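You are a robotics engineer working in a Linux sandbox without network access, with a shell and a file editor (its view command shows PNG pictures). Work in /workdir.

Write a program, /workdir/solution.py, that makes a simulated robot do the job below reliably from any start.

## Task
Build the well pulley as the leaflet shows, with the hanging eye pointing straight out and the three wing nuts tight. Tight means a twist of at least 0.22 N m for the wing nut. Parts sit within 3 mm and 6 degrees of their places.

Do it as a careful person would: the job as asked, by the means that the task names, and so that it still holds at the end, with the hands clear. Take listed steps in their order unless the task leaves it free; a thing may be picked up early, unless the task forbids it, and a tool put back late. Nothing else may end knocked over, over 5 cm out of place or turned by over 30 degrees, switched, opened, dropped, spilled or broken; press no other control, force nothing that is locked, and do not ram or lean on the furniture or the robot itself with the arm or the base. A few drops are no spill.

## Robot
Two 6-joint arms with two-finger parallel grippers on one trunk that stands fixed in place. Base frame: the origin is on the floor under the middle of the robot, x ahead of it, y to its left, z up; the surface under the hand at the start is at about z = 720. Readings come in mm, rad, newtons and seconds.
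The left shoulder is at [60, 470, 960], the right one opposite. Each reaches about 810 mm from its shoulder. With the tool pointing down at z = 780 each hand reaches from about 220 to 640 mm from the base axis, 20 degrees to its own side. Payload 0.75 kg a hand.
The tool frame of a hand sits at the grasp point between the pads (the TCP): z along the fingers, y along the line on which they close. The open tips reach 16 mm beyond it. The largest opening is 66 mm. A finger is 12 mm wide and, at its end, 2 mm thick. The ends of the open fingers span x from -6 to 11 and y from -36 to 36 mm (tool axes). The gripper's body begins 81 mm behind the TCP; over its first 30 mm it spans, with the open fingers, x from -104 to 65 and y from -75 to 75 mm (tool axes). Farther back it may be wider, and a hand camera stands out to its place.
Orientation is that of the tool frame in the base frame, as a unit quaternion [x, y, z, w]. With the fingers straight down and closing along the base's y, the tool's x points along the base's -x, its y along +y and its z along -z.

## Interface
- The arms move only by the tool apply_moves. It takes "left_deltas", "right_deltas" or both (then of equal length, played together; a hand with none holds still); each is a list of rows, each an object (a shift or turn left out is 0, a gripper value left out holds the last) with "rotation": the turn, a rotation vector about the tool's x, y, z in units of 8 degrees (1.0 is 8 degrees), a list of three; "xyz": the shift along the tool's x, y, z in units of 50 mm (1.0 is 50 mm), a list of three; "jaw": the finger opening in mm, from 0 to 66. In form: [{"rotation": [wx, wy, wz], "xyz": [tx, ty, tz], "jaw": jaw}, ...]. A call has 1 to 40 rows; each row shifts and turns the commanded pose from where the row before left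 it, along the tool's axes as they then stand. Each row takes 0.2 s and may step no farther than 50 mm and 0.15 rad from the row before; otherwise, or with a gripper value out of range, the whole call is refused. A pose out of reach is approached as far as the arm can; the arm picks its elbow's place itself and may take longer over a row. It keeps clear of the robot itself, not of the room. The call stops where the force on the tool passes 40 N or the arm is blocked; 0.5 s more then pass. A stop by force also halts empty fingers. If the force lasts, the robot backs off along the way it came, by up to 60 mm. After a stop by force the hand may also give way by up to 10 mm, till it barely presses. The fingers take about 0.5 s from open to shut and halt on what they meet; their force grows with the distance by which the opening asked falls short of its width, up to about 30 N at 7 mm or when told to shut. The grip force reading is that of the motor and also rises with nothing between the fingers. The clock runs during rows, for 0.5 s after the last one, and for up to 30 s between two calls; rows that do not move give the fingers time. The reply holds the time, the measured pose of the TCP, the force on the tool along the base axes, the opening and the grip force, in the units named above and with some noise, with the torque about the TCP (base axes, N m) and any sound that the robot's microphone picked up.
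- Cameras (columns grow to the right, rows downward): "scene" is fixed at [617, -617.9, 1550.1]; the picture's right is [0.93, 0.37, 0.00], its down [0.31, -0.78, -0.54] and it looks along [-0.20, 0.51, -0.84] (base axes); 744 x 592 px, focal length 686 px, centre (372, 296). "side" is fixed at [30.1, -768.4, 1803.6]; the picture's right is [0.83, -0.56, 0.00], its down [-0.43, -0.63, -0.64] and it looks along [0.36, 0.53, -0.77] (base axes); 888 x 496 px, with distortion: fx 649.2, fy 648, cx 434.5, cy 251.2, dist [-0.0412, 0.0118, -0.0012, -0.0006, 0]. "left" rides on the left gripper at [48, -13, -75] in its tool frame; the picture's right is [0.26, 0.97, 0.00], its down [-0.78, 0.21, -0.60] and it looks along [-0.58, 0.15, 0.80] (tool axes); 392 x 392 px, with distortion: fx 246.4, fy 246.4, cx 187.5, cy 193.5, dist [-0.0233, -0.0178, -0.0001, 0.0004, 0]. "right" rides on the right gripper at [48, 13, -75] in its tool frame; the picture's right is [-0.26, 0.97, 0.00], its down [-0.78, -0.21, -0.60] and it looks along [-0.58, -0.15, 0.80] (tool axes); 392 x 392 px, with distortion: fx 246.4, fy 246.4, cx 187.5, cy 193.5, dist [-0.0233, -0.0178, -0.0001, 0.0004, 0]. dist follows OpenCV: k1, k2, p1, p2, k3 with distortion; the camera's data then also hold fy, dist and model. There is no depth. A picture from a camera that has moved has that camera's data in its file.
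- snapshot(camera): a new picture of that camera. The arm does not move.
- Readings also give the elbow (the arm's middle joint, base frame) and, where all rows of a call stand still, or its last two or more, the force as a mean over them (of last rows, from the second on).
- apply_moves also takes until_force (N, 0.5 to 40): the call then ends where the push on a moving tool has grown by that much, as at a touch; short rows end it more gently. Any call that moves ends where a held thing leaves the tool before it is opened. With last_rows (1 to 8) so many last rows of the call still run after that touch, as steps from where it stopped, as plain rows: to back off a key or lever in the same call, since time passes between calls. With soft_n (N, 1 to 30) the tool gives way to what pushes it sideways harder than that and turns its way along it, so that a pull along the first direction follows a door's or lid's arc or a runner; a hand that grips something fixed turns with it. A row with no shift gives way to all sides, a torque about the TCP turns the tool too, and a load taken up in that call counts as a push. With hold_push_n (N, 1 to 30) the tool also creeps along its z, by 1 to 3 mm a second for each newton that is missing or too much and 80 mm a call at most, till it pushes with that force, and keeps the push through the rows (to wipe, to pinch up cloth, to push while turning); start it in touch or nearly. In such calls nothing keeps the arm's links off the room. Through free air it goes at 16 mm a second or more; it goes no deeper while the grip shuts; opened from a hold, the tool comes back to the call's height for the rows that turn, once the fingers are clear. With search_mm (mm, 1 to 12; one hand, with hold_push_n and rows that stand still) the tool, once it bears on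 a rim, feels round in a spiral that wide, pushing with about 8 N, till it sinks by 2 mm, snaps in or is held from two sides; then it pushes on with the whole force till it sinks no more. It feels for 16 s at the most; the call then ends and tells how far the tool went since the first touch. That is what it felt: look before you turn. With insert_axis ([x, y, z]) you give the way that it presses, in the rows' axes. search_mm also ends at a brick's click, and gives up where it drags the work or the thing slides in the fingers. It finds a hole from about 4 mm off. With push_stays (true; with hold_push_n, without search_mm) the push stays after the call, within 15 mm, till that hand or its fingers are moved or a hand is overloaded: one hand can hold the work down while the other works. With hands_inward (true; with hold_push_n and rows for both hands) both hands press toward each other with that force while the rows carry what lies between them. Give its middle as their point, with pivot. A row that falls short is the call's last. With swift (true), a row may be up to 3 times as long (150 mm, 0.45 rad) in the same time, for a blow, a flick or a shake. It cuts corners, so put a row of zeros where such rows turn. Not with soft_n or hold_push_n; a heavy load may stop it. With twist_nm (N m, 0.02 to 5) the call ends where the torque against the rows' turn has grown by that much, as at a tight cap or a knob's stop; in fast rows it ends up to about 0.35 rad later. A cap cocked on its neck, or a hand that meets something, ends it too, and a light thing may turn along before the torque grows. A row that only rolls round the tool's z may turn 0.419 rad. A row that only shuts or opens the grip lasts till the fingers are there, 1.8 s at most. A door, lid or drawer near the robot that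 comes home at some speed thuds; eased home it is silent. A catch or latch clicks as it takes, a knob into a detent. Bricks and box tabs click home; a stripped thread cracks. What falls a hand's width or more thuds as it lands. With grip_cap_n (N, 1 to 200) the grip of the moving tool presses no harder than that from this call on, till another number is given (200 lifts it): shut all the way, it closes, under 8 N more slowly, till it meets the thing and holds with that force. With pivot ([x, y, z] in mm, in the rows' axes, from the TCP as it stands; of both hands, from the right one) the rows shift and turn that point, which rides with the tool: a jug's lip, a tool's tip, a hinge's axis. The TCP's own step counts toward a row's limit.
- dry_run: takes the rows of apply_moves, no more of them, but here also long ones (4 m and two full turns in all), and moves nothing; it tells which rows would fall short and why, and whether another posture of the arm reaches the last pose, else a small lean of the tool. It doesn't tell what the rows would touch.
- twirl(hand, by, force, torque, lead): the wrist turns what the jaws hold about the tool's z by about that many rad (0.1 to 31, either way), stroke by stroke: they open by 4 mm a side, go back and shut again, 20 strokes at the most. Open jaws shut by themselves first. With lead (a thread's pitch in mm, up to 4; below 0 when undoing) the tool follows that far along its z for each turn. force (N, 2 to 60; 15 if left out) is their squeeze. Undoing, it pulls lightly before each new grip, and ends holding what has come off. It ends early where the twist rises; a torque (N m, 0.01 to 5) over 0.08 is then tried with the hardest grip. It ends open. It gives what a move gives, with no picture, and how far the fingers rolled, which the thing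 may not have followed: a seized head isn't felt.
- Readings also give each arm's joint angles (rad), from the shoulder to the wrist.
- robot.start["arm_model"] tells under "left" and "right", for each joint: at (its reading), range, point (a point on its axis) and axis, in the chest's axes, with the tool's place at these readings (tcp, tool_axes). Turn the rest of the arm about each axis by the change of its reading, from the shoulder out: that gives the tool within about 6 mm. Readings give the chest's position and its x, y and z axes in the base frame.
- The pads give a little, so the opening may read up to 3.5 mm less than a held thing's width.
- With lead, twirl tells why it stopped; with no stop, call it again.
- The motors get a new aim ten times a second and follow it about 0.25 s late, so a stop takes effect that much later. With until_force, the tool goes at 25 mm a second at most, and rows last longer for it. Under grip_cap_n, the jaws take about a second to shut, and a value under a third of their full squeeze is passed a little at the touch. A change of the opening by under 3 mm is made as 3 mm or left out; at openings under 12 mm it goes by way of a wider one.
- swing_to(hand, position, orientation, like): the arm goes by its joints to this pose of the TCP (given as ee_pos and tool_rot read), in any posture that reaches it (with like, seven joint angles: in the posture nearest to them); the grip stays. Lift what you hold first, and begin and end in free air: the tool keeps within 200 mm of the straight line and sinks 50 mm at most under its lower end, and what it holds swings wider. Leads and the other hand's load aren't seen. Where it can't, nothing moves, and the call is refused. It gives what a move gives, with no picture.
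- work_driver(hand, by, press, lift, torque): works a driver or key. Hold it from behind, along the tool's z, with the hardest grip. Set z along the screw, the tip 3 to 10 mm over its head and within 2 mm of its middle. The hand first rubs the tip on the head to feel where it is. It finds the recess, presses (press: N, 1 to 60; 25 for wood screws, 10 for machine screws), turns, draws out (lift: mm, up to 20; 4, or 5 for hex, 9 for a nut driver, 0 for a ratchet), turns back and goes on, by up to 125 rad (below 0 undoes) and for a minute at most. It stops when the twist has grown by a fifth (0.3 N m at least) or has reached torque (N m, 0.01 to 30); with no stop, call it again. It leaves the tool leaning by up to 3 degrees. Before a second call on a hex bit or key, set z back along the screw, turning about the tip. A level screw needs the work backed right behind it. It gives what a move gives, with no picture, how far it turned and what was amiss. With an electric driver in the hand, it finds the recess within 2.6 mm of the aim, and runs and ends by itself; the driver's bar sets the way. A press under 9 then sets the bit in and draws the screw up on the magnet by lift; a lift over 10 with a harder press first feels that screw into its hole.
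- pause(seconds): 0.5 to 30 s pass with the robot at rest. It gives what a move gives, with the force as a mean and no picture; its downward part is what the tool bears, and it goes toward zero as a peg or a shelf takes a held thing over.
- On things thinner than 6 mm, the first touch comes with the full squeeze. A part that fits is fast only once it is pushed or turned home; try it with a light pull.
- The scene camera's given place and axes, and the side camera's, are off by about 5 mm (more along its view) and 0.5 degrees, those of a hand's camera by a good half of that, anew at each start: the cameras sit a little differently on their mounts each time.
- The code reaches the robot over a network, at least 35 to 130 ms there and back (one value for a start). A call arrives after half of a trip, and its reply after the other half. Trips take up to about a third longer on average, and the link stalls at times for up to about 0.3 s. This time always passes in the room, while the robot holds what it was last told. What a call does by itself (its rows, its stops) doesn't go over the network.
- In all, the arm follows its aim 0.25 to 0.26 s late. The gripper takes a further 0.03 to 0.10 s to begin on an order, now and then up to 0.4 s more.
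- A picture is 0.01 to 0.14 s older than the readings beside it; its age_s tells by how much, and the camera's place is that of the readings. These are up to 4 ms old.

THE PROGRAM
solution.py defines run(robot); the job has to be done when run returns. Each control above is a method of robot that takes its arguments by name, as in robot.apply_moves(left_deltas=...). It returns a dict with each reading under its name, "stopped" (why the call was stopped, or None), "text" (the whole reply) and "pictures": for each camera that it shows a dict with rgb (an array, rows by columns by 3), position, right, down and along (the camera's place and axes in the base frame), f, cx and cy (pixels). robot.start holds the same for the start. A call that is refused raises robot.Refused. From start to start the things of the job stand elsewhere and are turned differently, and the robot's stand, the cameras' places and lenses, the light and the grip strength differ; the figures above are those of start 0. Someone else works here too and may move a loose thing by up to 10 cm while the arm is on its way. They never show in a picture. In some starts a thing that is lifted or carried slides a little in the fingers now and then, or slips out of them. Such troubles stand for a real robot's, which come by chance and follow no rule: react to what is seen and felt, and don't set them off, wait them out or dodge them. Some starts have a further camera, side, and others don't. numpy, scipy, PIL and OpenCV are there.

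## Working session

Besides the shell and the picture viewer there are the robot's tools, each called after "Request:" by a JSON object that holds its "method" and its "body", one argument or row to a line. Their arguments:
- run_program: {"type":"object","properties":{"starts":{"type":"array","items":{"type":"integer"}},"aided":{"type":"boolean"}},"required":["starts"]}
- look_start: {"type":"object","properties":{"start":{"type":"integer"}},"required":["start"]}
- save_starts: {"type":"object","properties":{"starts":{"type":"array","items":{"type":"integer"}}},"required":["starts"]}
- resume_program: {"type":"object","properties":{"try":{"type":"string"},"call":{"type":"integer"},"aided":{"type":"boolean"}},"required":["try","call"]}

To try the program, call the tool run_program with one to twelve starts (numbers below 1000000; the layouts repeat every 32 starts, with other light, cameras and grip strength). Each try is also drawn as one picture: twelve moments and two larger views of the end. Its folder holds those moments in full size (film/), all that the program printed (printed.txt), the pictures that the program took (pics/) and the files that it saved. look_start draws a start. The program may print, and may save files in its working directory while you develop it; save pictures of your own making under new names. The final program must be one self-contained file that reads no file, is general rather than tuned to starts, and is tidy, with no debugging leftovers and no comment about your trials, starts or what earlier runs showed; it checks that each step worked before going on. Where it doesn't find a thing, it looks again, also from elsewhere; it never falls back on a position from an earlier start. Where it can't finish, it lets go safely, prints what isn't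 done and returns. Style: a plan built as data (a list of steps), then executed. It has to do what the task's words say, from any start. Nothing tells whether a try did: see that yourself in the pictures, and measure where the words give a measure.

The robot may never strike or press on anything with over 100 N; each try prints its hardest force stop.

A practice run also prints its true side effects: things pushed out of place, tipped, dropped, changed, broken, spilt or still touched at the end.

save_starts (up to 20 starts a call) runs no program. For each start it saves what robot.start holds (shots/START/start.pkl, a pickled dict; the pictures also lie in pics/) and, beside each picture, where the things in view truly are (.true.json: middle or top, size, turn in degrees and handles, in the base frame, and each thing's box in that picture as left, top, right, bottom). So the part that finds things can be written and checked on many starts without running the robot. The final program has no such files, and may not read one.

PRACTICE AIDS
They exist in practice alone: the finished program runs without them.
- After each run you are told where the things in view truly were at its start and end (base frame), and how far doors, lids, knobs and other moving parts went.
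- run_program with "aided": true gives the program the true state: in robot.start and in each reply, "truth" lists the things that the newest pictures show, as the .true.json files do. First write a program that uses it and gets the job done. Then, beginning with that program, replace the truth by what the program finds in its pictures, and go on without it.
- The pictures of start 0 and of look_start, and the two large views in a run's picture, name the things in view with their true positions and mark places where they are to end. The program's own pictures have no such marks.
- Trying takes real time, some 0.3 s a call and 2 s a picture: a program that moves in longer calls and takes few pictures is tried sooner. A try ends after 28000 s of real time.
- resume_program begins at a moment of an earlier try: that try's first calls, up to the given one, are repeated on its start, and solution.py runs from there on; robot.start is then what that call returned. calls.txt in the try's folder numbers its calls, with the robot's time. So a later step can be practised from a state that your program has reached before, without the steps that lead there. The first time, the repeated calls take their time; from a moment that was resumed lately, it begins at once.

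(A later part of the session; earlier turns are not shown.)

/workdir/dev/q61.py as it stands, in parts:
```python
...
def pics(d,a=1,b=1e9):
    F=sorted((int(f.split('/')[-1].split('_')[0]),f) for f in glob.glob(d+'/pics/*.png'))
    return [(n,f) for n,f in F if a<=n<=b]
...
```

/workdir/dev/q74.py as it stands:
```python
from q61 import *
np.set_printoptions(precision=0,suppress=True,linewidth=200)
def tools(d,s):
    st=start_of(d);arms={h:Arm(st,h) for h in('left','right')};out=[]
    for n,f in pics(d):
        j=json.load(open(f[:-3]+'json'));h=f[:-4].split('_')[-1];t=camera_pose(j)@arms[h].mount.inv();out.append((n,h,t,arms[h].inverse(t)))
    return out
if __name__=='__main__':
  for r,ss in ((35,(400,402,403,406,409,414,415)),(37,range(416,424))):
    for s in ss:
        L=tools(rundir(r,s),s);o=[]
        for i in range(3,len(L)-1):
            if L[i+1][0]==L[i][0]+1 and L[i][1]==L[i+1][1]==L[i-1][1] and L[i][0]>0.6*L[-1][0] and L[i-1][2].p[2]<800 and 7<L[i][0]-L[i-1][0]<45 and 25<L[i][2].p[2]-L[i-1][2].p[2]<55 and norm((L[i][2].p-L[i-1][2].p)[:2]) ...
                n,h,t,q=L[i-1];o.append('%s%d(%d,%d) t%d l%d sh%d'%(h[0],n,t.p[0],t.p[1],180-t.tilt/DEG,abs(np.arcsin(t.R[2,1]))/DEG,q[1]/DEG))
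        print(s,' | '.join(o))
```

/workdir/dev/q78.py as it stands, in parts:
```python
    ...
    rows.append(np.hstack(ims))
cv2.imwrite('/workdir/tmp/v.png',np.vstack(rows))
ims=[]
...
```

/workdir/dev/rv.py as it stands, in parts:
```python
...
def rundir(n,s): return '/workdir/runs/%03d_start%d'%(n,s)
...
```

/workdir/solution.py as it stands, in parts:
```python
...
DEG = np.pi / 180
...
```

Request:
{"method": "run_program", "body": {
  "starts": [424,425,430],
  "aided": false
}}

```text
start 424: the program ran to its end; ended at 2505 s after 1500 calls; force stops 0; side effects: none; picture: runs/040_start424/film.png
truly, at the start (base frame, mm): studded strap middle [515.0, 25.0, 753.0], turned -90.0 degrees; nylon washer middle [460.0, -240.0, 739.0], turned -90.0 degrees; nylon washer middle [460.0, -298.0, 739.0], turned -90.0 degrees; brass bush middle [544.0, -178.0, 742.0], turned 167.0 degrees; pulley wheel middle [491.0, 270.0, 742.0], turned -52.0 degrees; spacer sleeve middle [506.0, -179.0, 747.0], turned -127.0 degrees; hanging eye middle [561.0, -259.0, 736.0], turned -148.0 degrees; drilled strap middle [465.0, 403.0, 739.0], turned 6.0 degrees; wing nut middle [431.0, -145.0, 728.0], turned 57.0 degrees; wing nut middle [393.0, -240.0, 739.0], turned -90.0 degrees; wing nut middle [426.0, -351.0, 726.0], turned -6.0 degrees; small parts board middle [465.0, -240.0, 732.0], turned -90.0 degrees; rubber work mat middle [515.0, 25.0, 722.0], turned -90.0 degrees; wheel board middle [473.0, 334.0, 729.0], turned -84.0 degrees; leaflet middle [700.0, 40.0, 853.0], turned -90.0 degrees
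truly, at the end (base frame, mm): studded strap middle [463.0, 37.0, 753.0], turned -106.0 degrees; nylon washer middle [464.0, 37.0, 731.0], turned -37.0 degrees; nylon washer middle [464.0, 37.0, 762.0], turned 96.0 degrees; brass bush middle [463.0, 37.0, 746.0], turned 179.0 degrees; pulley wheel middle [463.0, 36.0, 746.0], turned -120.0 degrees; spacer sleeve middle [483.0, 107.0, 747.0], turned -155.0 degrees; hanging eye middle [436.0, -61.0, 747.0], turned -105.0 degrees; drilled strap middle [463.0, 38.0, 766.0], turned -106.0 degrees; wing nut middle [484.0, 108.0, 778.0], turned 144.0 degrees; wing nut middle [443.0, -34.0, 778.0], turned 120.0 degrees; wing nut middle [463.0, 37.0, 778.0], turned 162.0 degrees; wheel board middle [473.0, 334.0, 729.0], turned -84.0 degrees; blue t-shirt middle [513.0, -606.0, 765.0], its own corners (two of the hem, then the upper outer ends) [[613.0, -650.0, 722.0], [580.0, -631.0, 721.0], [610.0, -566.0, 750.0], [610.0, -581.0, 724.0]], the middle of its top edge [455.0, -584.0, 798.0], 12% lying open; small parts board middle [466.0, -239.0, 732.0], turned -90.0 degrees
Done: find the kit.
Done: lay the studded strap on the mat.
Done: put a washer on the middle stud.
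Done: put the bush on the middle stud.
  the left hand did not get there: stopped in row 12 (left hand): the held thing left the tool; the commanded pose is now the measured one
Done: put the wheel on the bush.
Done: put the second washer on the middle stud.
Done: put the sleeve on one end stud.
Done: put the eye on the other end stud.
  the left hand did not get there: stopped in row 8 (left hand): the held thing left the tool; the commanded pose is now the measured one
Done: put the drilled strap on the studs.
Done: bring the drilled strap right down.
Done: point the eye straight out.
Done: run a wing nut down over the eye.
  no grip takes the nut to its stud
Done: run a wing nut down over the wheel.
Done: run a wing nut down over the sleeve.
Done: see that the eye still points straight out.
The nut has taken a twist of 1.17 N m.
Done: tighten the nut over the eye.
The nut has taken a twist of 1.24 N m.
Done: tighten the nut over the sleeve.
Done: take up the slack under the middle nut.
The nut has taken a twist of 0.41 N m.
Done: tighten the nut over the wheel.
Done: check the pulley.

start 425: the program ran to its end; ended at 5379 s after 2263 calls; force stops 1, the hardest at 40 N; side effects: wing nut on the floor; picture: runs/040_start425/film.png
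truly, at the start (base frame, mm): studded strap middle [515.0, 25.0, 753.0], turned -90.0 degrees; nylon washer middle [460.0, -240.0, 739.0], turned -90.0 degrees; nylon washer middle [460.0, -298.0, 739.0], turned -90.0 degrees; brass bush middle [375.0, -186.0, 742.0], turned -34.0 degrees; pulley wheel middle [462.0, 273.0, 742.0], turned -94.0 degrees; spacer sleeve middle [499.0, -141.0, 738.0], turned 59.0 degrees; hanging eye middle [530.0, -269.0, 745.0], turned -90.0 degrees; drilled strap middle [471.0, 387.0, 739.0], turned -4.0 degrees; wing nut middle [583.0, -179.0, 726.0], turned 85.0 degrees; wing nut middle [393.0, -240.0, 739.0], turned -90.0 degrees; wing nut middle [393.0, -298.0, 739.0], turned -90.0 degrees; small parts board middle [465.0, -240.0, 732.0], turned -90.0 degrees; rubber work mat middle [515.0, 25.0, 722.0], turned -90.0 degrees; blue t-shirt middle [513.0, -606.0, 765.0], its own corners (two of the hem, then the upper outer ends) [[613.0, -650.0, 722.0], [580.0, -631.0, 721.0], [610.0, -566.0, 750.0], [610.0, -581.0, 724.0]], the middle of its top edge [455.0, -584.0, 798.0], 12% lying open
truly, at the end (base frame, mm): studded strap middle [440.0, 38.0, 753.0], turned -81.0 degrees; nylon washer middle [440.0, 38.0, 762.0], turned -14.0 degrees; nylon washer middle [439.0, 38.0, 731.0], turned 120.0 degrees; brass bush middle [440.0, 38.0, 746.0], turned 40.0 degrees; pulley wheel middle [440.0, 38.0, 746.0], turned -169.0 degrees; spacer sleeve middle [427.0, 111.0, 747.0], turned 53.0 degrees; hanging eye middle [456.0, -62.0, 747.0], turned -81.0 degrees; drilled strap middle [440.0, 39.0, 766.0], turned -81.0 degrees; wing nut middle [219.0, 151.0, 8.0], turned 146.0 degrees; wing nut middle [440.0, 38.0, 785.0], turned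 73.0 degrees; wing nut middle [452.0, -35.0, 778.0], turned -53.0 degrees; wheel board middle [464.0, 319.0, 729.0], turned -95.0 degrees; small parts board middle [464.0, -240.0, 732.0], turned -90.0 degrees; blue t-shirt middle [513.0, -606.0, 765.0], its own corners (two of the hem, then the upper outer ends) [[613.0, -650.0, 722.0], [580.0, -631.0, 721.0], [610.0, -566.0, 750.0], [610.0, -581.0, 724.0]], the middle of its top edge [455.0, -584.0, 798.0], 12% lying open
Done: find the kit.
Done: lay the studded strap on the mat.
Done: put a washer on the middle stud.
Done: put the bush on the middle stud.
Done: put the wheel on the bush.
Done: put the second washer on the middle stud.
Done: put the sleeve on one end stud.
Done: put the eye on the other end stud.
Done: put the drilled strap on the studs.
Done: bring the drilled strap right down.
Done: point the eye straight out.
Done: run a wing nut down over the eye.
  the nut does not go on to its stud
  the right hand did not get there: stopped in row 10 (right hand): the force on the tool passed its limit at 40 N (the readings are from after the stop); the commanded pose is now the measured one
  the right hand did not get there: stopped in row 8 (right hand): the arm was blocked; the commanded pose is now the measured one
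  the right hand did not get there: stopped in row 10 (right hand): the arm was blocked; the commanded pose is now the measured one
  the nut is nowhere to be seen
  the nut is nowhere to be seen
  the nut is nowhere to be seen
  the nut has slipped out of the fingers
  the nut is nowhere to be seen
  the nut is nowhere to be seen
  the nut is nowhere to be seen
  the nut is nowhere to be seen
Not done: run a wing nut down over the wheel; run a wing nut down over the sleeve; see that the eye still points straight out; tighten the nut over the eye; tighten the nut over the sleeve; take up the slack under the middle nut; tighten the nut over the wheel; check the pulley.

start 430: the program ran to its end; ended at 2963 s after 1764 calls; force stops 0; side effects: none; picture: runs/040_start430/film.png
truly, at the start (base frame, mm): studded strap middle [446.0, -88.0, 753.0], turned -91.0 degrees; nylon washer middle [410.0, -340.0, 739.0], turned -90.0 degrees; nylon washer middle [410.0, -398.0, 739.0], turned -90.0 degrees; brass bush middle [426.0, -253.0, 742.0], turned 162.0 degrees; pulley wheel middle [423.0, 180.0, 742.0], turned -94.0 degrees; spacer sleeve middle [537.0, -264.0, 733.0], turned -104.0 degrees; hanging eye middle [480.0, -369.0, 745.0], turned -90.0 degrees; drilled strap middle [430.0, 295.0, 739.0], turned -4.0 degrees; wing nut middle [389.0, -290.0, 736.0], turned -179.0 degrees; wing nut middle [331.0, -431.0, 733.0], turned 55.0 degrees; wing nut middle [530.0, -374.0, 726.0], turned -88.0 degrees; rubber work mat middle [446.0, -88.0, 722.0], turned -91.0 degrees; small parts board middle [415.0, -340.0, 732.0], turned -90.0 degrees; wheel board middle [425.0, 225.0, 729.0], turned -94.0 degrees; leaflet middle [650.0, -60.0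, 853.0], turned -90.0 degrees; blue t-shirt middle [464.0, -706.0, 765.0], its own corners (two of the hem, then the upper outer ends) [[563.0, -750.0, 722.0], [530.0, -731.0, 721.0], [560.0, -666.0, 750.0], [561.0, -681.0, 724.0]], the middle of its top edge [405.0, -684.0, 798.0], 12% lying open
truly, at the end (base frame, mm): studded strap middle [379.0, -71.0, 753.0], turned -104.0 degrees; nylon washer middle [379.0, -71.0, 762.0], turned -1.0 degrees; nylon washer middle [379.0, -71.0, 731.0], turned -27.0 degrees; brass bush middle [379.0, -71.0, 746.0], turned -24.0 degrees; pulley wheel middle [378.0, -71.0, 746.0], turned -67.0 degrees; spacer sleeve middle [396.0, 1.0, 747.0], turned -109.0 degrees; hanging eye middle [355.0, -170.0, 747.0], turned -104.0 degrees; drilled strap middle [380.0, -70.0, 766.0], turned 77.0 degrees; wing nut middle [379.0, -71.0, 778.0], turned 91.0 degrees; wing nut middle [396.0, 1.0, 778.0], turned -156.0 degrees; wing nut middle [362.0, -143.0, 778.0], turned 137.0 degrees; small parts board middle [414.0, -340.0, 732.0], turned -90.0 degrees; wheel board middle [426.0, 225.0, 729.0], turned -94.0 degrees; low wooden stool middle [613.0, 550.0, 790.0], turned -93.0 degrees; blue t-shirt middle [464.0, -706.0, 765.0], its own corners (two of the hem, then the upper outer ends) [[563.0, -750.0, 722.0], [530.0, -731.0, 721.0], [560.0, -666.0, 750.0], [561.0, -681.0, 724.0]], the middle of its top edge [405.0, -684.0, 798.0], 12% lying open
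Done: find the kit.
Done: lay the studded strap on the mat.
Done: put a washer on the middle stud.
Done: put the bush on the middle stud.
Done: put the wheel on the bush.
Done: put the second washer on the middle stud.
Done: put the sleeve on one end stud.
Done: put the eye on the other end stud.
Done: put the drilled strap on the studs.
Done: bring the drilled strap right down.
Done: point the eye straight out.
  the hand cannot bring the nut to its stud as it holds it
Done: run a wing nut down over the eye.
  no grip takes the nut to its stud
Done: run a wing nut down over the wheel.
  the right hand did not get there: stopped in row 9 (right hand): the held thing left the tool; the commanded pose is now the measured one
Done: run a wing nut down over the sleeve.
Done: see that the eye still points straight out.
The nut has taken a twist of 1.24 N m.
Done: tighten the nut over the eye.
The nut has taken a twist of 1.34 N m.
Done: tighten the nut over the sleeve.
Done: take up the slack under the middle nut.
The nut has taken a twist of 0.39 N m.
Done: tighten the nut over the wheel.
Done: check the pulley.
```

```bash
cd /workdir; cmp solution.py runs/040_start425/solution.py && echo "solution.py is the tested version"; cd dev; cat > q79.py <<'E'
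from q74 import *
d=rundir(40,425);L=tools(d,425);P=dict(pics(d))
runs=[i for i,(n,h,t,q) in enumerate(L) if h=='right' and abs(q[5]/DEG+113)<4 and t.p[2]<812]
last=next(i for i in runs if i+1 not in runs and i-3 in runs)
for n,h,t,q in L[last:last+70]: print(n,h[0],t.p.round(),'t%d'%(180-t.tilt/DEG),(q/DEG).round())
pick=[L[i][0] for i in range(last+4,last+70,2)][:30];ims=[]
for n in pick:
    im=cv2.resize(cv2.imread(P[n]),(280,280));cv2.putText(im,'%d%s'%(n,P[n].split('_')[-1][0]),(5,20),0,.7,(0,255,255),2);ims.append(im)
cv2.imwrite('/workdir/tmp/v.png',np.vstack([np.hstack(ims[i:i+6]) for i in range(0,30,6)]))
E
timeout 60 python3 q79.py
```

```text
solution.py is the tested version
813 r [446. -39. 795.] t3 [  48.   67.   40.    2.   71. -113.]
818 r [448. -38. 796.] t3 [ 48.  67.  39.   1.  70. -57.]
822 r [ 392. -231.  802.] t13 [35. 45. 82.  1. 67. -3.]
824 r [ 405. -264.  800.] t16 [  23.   38.   97.   23.   48. -111.]
826 r [ 397. -240.  784.] t17 [29. 48. 82. 11. 65. 26.]
828 r [ 396. -239.  768.] t18 [30. 50. 82. 12. 64. 25.]
835 r [ 397. -239.  751.] t17 [29. 52. 82. 12. 61. 25.]
838 r [ 397. -239.  797.] t17 [29. 46. 82. 11. 66. 26.]
841 r [444.  30. 820.] t19 [  55.   66.   39.   -9.   58. -145.]
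843 r [443.  31. 807.] t17 [  55.   69.   36.   -8.   60. -146.]
853 r [445.  32. 798.] t17 [  55.   70.   36.   -8.   59. -146.]
855 r [443.  32. 800.] t17 [  55.   69.   36.   -8.   59. -147.]
862 r [444.  33. 797.] t17 [  55.   70.   36.   -8.   59. -147.]
864 r [444.  35. 812.] t18 [  55.   68.   36.   -8.   59. -147.]
872 r [443.  33. 797.] t17 [  55.   70.   36.   -8.   59. -147.]
874 r [442.  31. 798.] t17 [  55.   70.   35.   -8.   60. -147.]
887 r [443.  32. 798.] t17 [  55.   69.   36.   -8.   59. -147.]
889 r [442.  32. 801.] t17 [  55.   69.   36.   -8.   59. -147.]
896 r [442.  31. 797.] t18 [  55.   68.   38.   -9.   57. -146.]
898 r [439.  34. 804.] t18 [  55.   68.   38.   -9.   57. -146.]
905 r [443.  31. 797.] t18 [  55.   69.   37.   -9.   58. -146.]
907 r [442.  30. 804.] t17 [  55.   68.   37.   -9.   58. -146.]
918 r [440.  31. 797.] t17 [  55.   69.   38.   -9.   58. -147.]
920 r [437.  31. 797.] t17 [  55.   68.   38.   -8.   58. -147.]
930 r [437.  31. 797.] t18 [  55.   67.   41.   -9.   55. -149.]
932 r [436.  31. 798.] t18 [  55.   67.   41.   -9.   55. -149.]
945 r [438.  32. 797.] t18 [  55.   67.   40.   -9.   55. -148.]
947 r [436.  31. 799.] t18 [  55.   67.   40.   -9.   56. -148.]
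968 r [436.  34. 797.] t21 [  56.   66.   45.  -12.   50. -146.]
970 r [435.  34. 798.] t21 [  56.   65.   45.  -12.   50. -146.]
989 r [438.  36. 797.] t21 [  56.   67.   42.  -12.   52. -145.]
991 r [438.  35. 798.] t21 [  56.   67.   42.  -12.   53. -145.]
1008 r [440.  40. 797.] t21 [  57.   69.   38.  -14.   55. -145.]
1010 r [439.  39. 798.] t21 [  57.   69.   38.  -13.   55. -145.]
1027 r [440.  42. 797.] t21 [  57.   70.   36.  -13.   57. -145.]
1061 r [449. -21. 870.] t18 [ 44.  58.  44.  15.  67. -59.]
1063 r [378.  28. 848.] t14 [ 60.  58.  47. -10.  63.  46.]
1065 r [414.  23. 862.] t15 [55. 59. 44. -3. 62. 18.]
1068 l [437.  70. 854.] t14 [-42.  53.  56. -15.  66.  68.]
1070 l [441.  71. 855.] t15 [-41.  53.  56. -15.  65.  69.]
1072 l [415.  26. 858.] t13 [-56.  60.  42.  14.  76. -75.]
1074 l [446.  41. 862.] t15 [ -43.   58.   46.  -14.   70. -115.]
1076 l [364. -18. 835.] t13 [-60.  55.  56.   5.  56. -18.]
1079 r [484. -30. 828.] t14 [ 45.  63.  42.   6.  61. -16.]
1083 l [481. 174. 845.] t1 [-35.  51.  59.  -1.  71. 110.]
1085 l [284.  97. 835.] t14 [-62.  31.  98.   9.  38. -24.]
1087 l [379.   6. 833.] t13 [-60.  61.  44.  14.  74. -79.]
1089 l [410. 126. 791.] t16 [-43.  62.  51.  -3.  83.   2.]
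1091 l [416. 160. 786.] t15 [-35.  46.  84. -21.  45.  83.]
1093 l [403. 143. 787.] t1 [-43.  50.  75.  -1.  57.  21.]
1095 l [386. 128. 784.] t14 [-51.  45.  86.  17.  41. -59.]
1097 l [416. 162. 782.] t15 [-35.  47.  84. -21.  46.  84.]
1099 l [431. 156. 843.] t1 [-40.  46.  70.  -1.  65.  25.]
1101 l [435. 117. 835.] t14 [ -48.   56.   55.   13.   76. -108.]
1104 l [436. 132. 840.] t1 [-41.  50.  63.  -2.  68. -77.]
1106 l [443. 176. 838.] t15 [-31.  43.  78. -18.  56.  83.]
1108 l [476. 151. 837.] t16 [-34.  64.  39. -10.  91. 152.]
1110 l [317. -28. 808.] t1 [-62.  65.  42.  -1.  75.  83.]
1112 l [278. -44. 803.] t13 [-72.  61.  52.  15.  65. -73.]
1114 l [290. -36. 806.] t1 [-65.  64.  44.  -1.  74. -20.]
1116 l [326. -18. 800.] t16 [-56.  62.  49. -17.  68.  95.]
1119 r [307. -70. 794.] t14 [ 52.  45.  84.  19.  48. -79.]
1122 l [308. 429. 927.] t7 [ -6.   1. 116.  -4.  69. -20.]
1124 l [448. 384. 930.] t10 [-15.  29.  81.   5.  80.  38.]
1126 l [382. 253. 933.] t9 [-37.  17.  98.   6.  58. -36.]
1128 l [450. 192. 928.] t11 [-31.  40.  64. -12.  80. -73.]
1130 l [342.  44. 930.] t3 [-58.  43.  58.   3.  77. -44.]
1132 l [421.  65. 929.] t20 [-54.  43.  60.  18.  66. -56.]
1136 r [ 310. -424.  923.] t6 [  7.   2. 117.   5.  67.  26.]
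1138 r [ 448. -376.  929.] t8 [ 16.  28.  82.  -4.  77. -31.]
```

View /workdir/tmp/v.png

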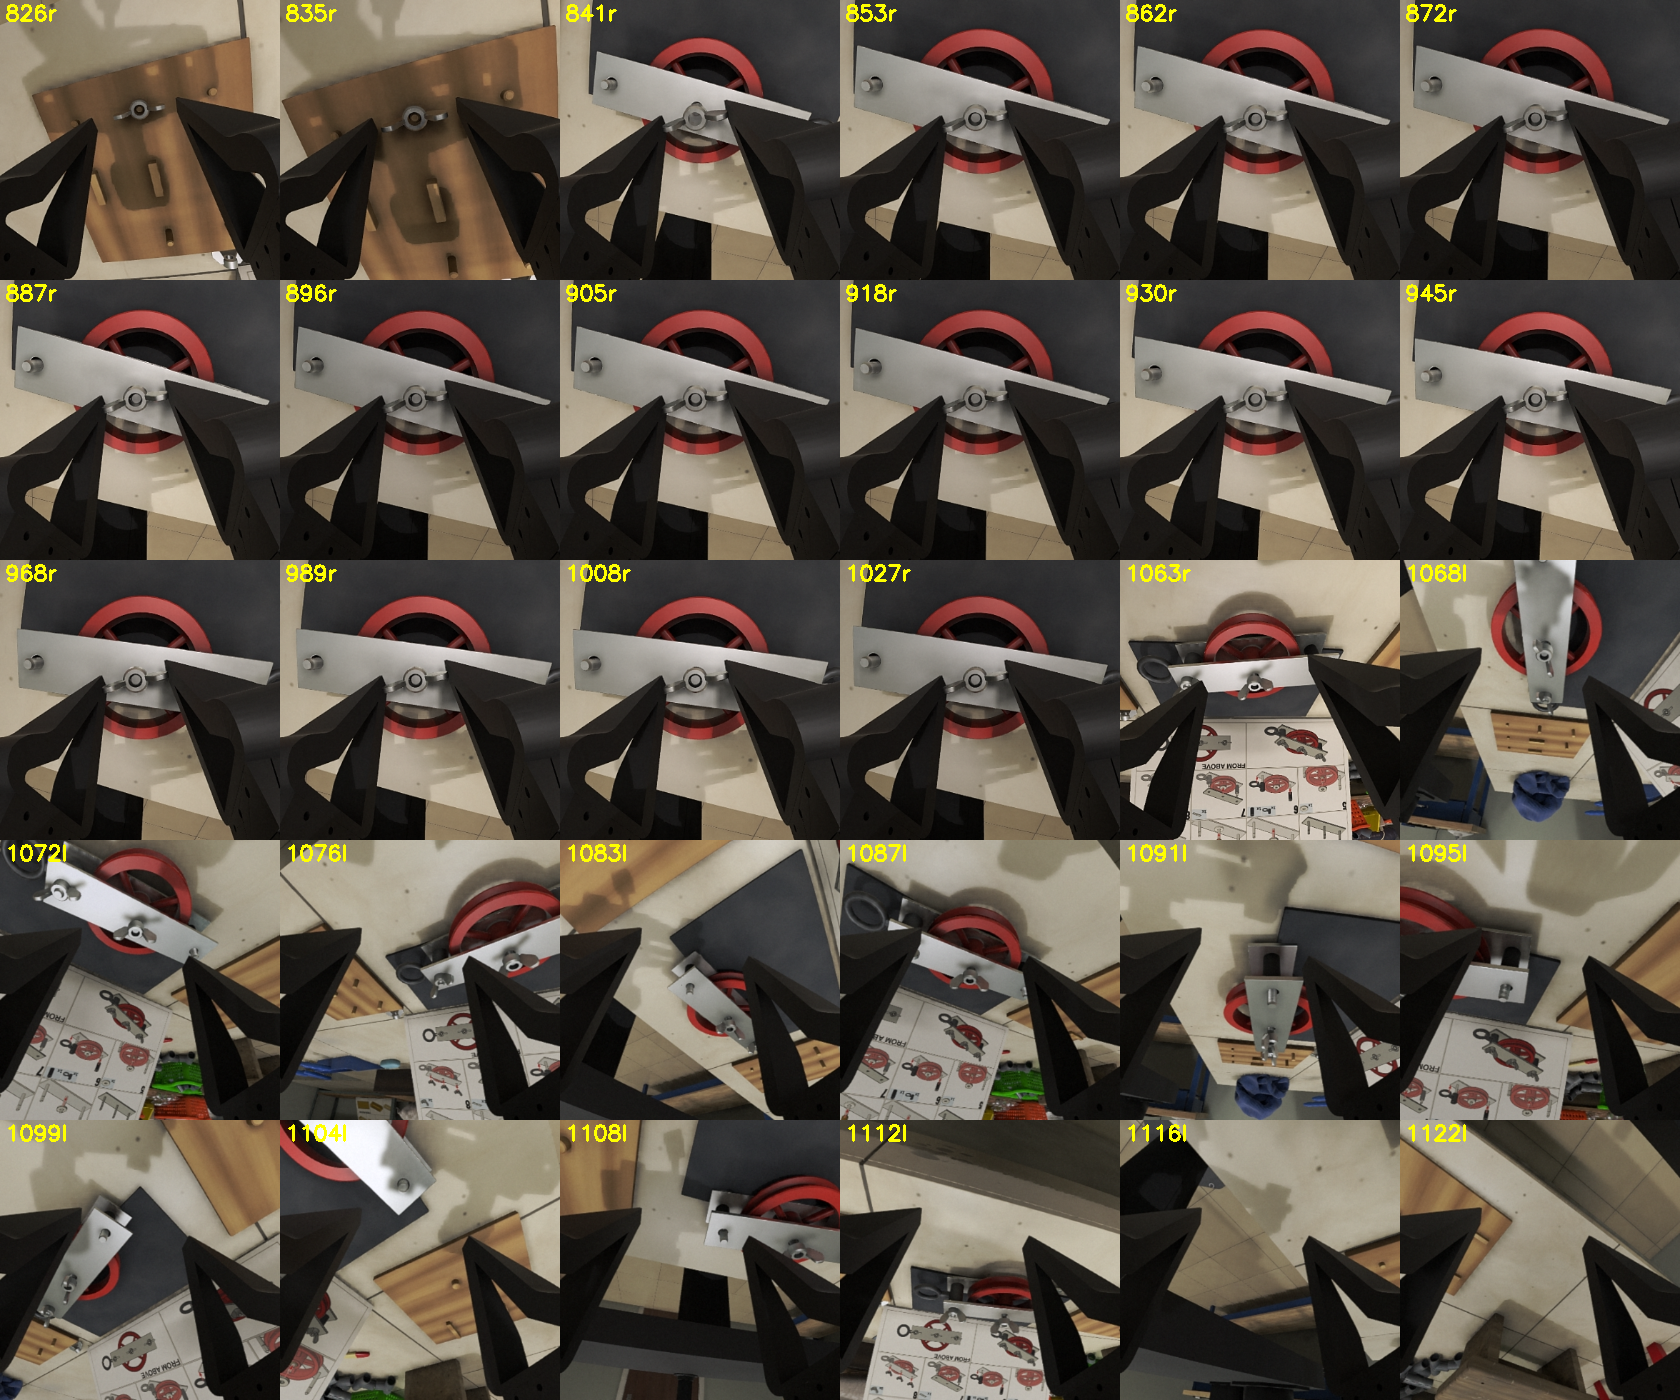

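View /workdir/runs/040_start425/film.png

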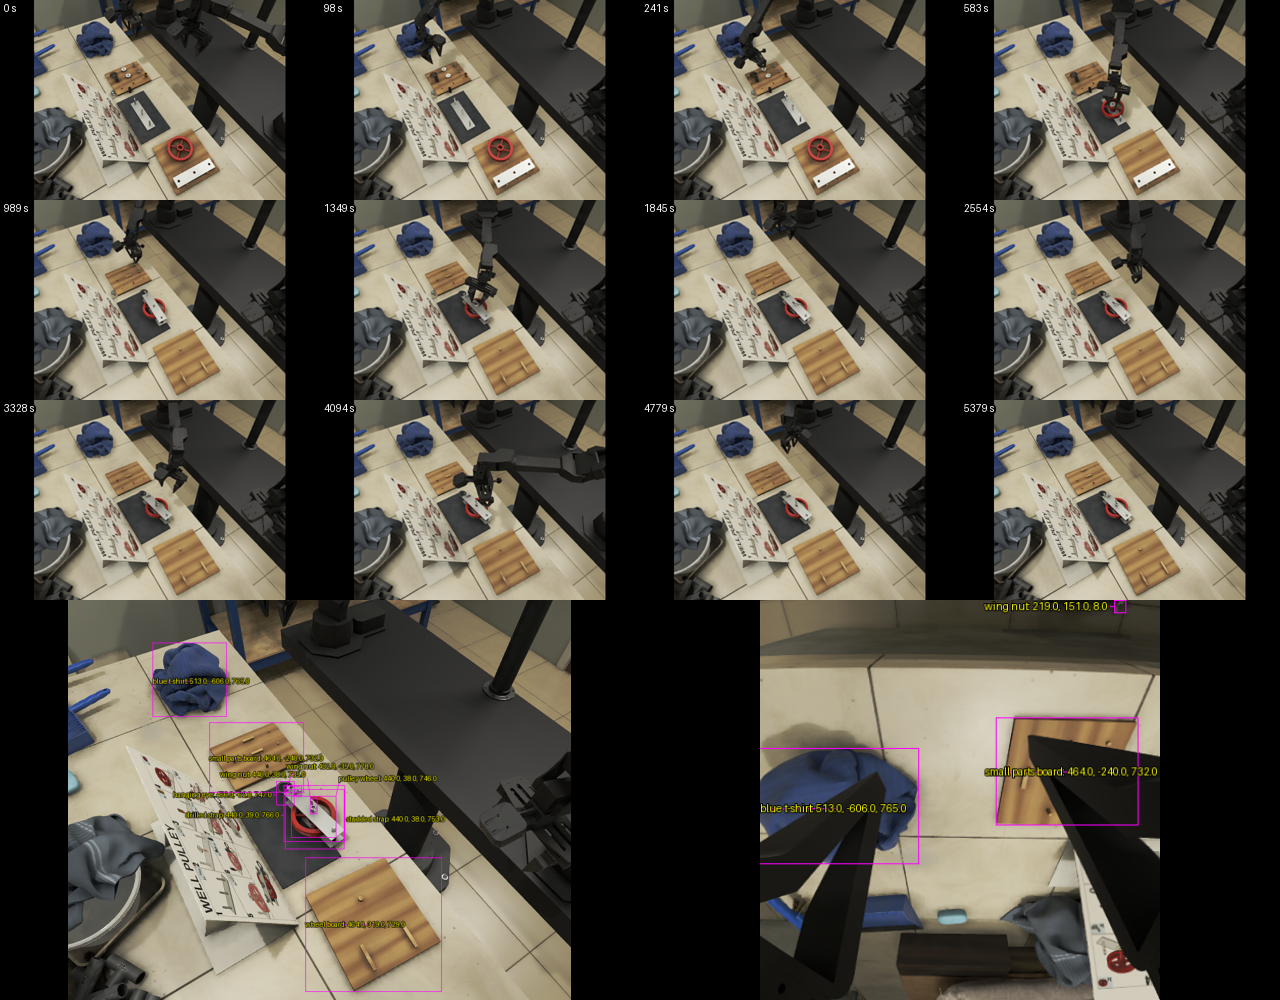

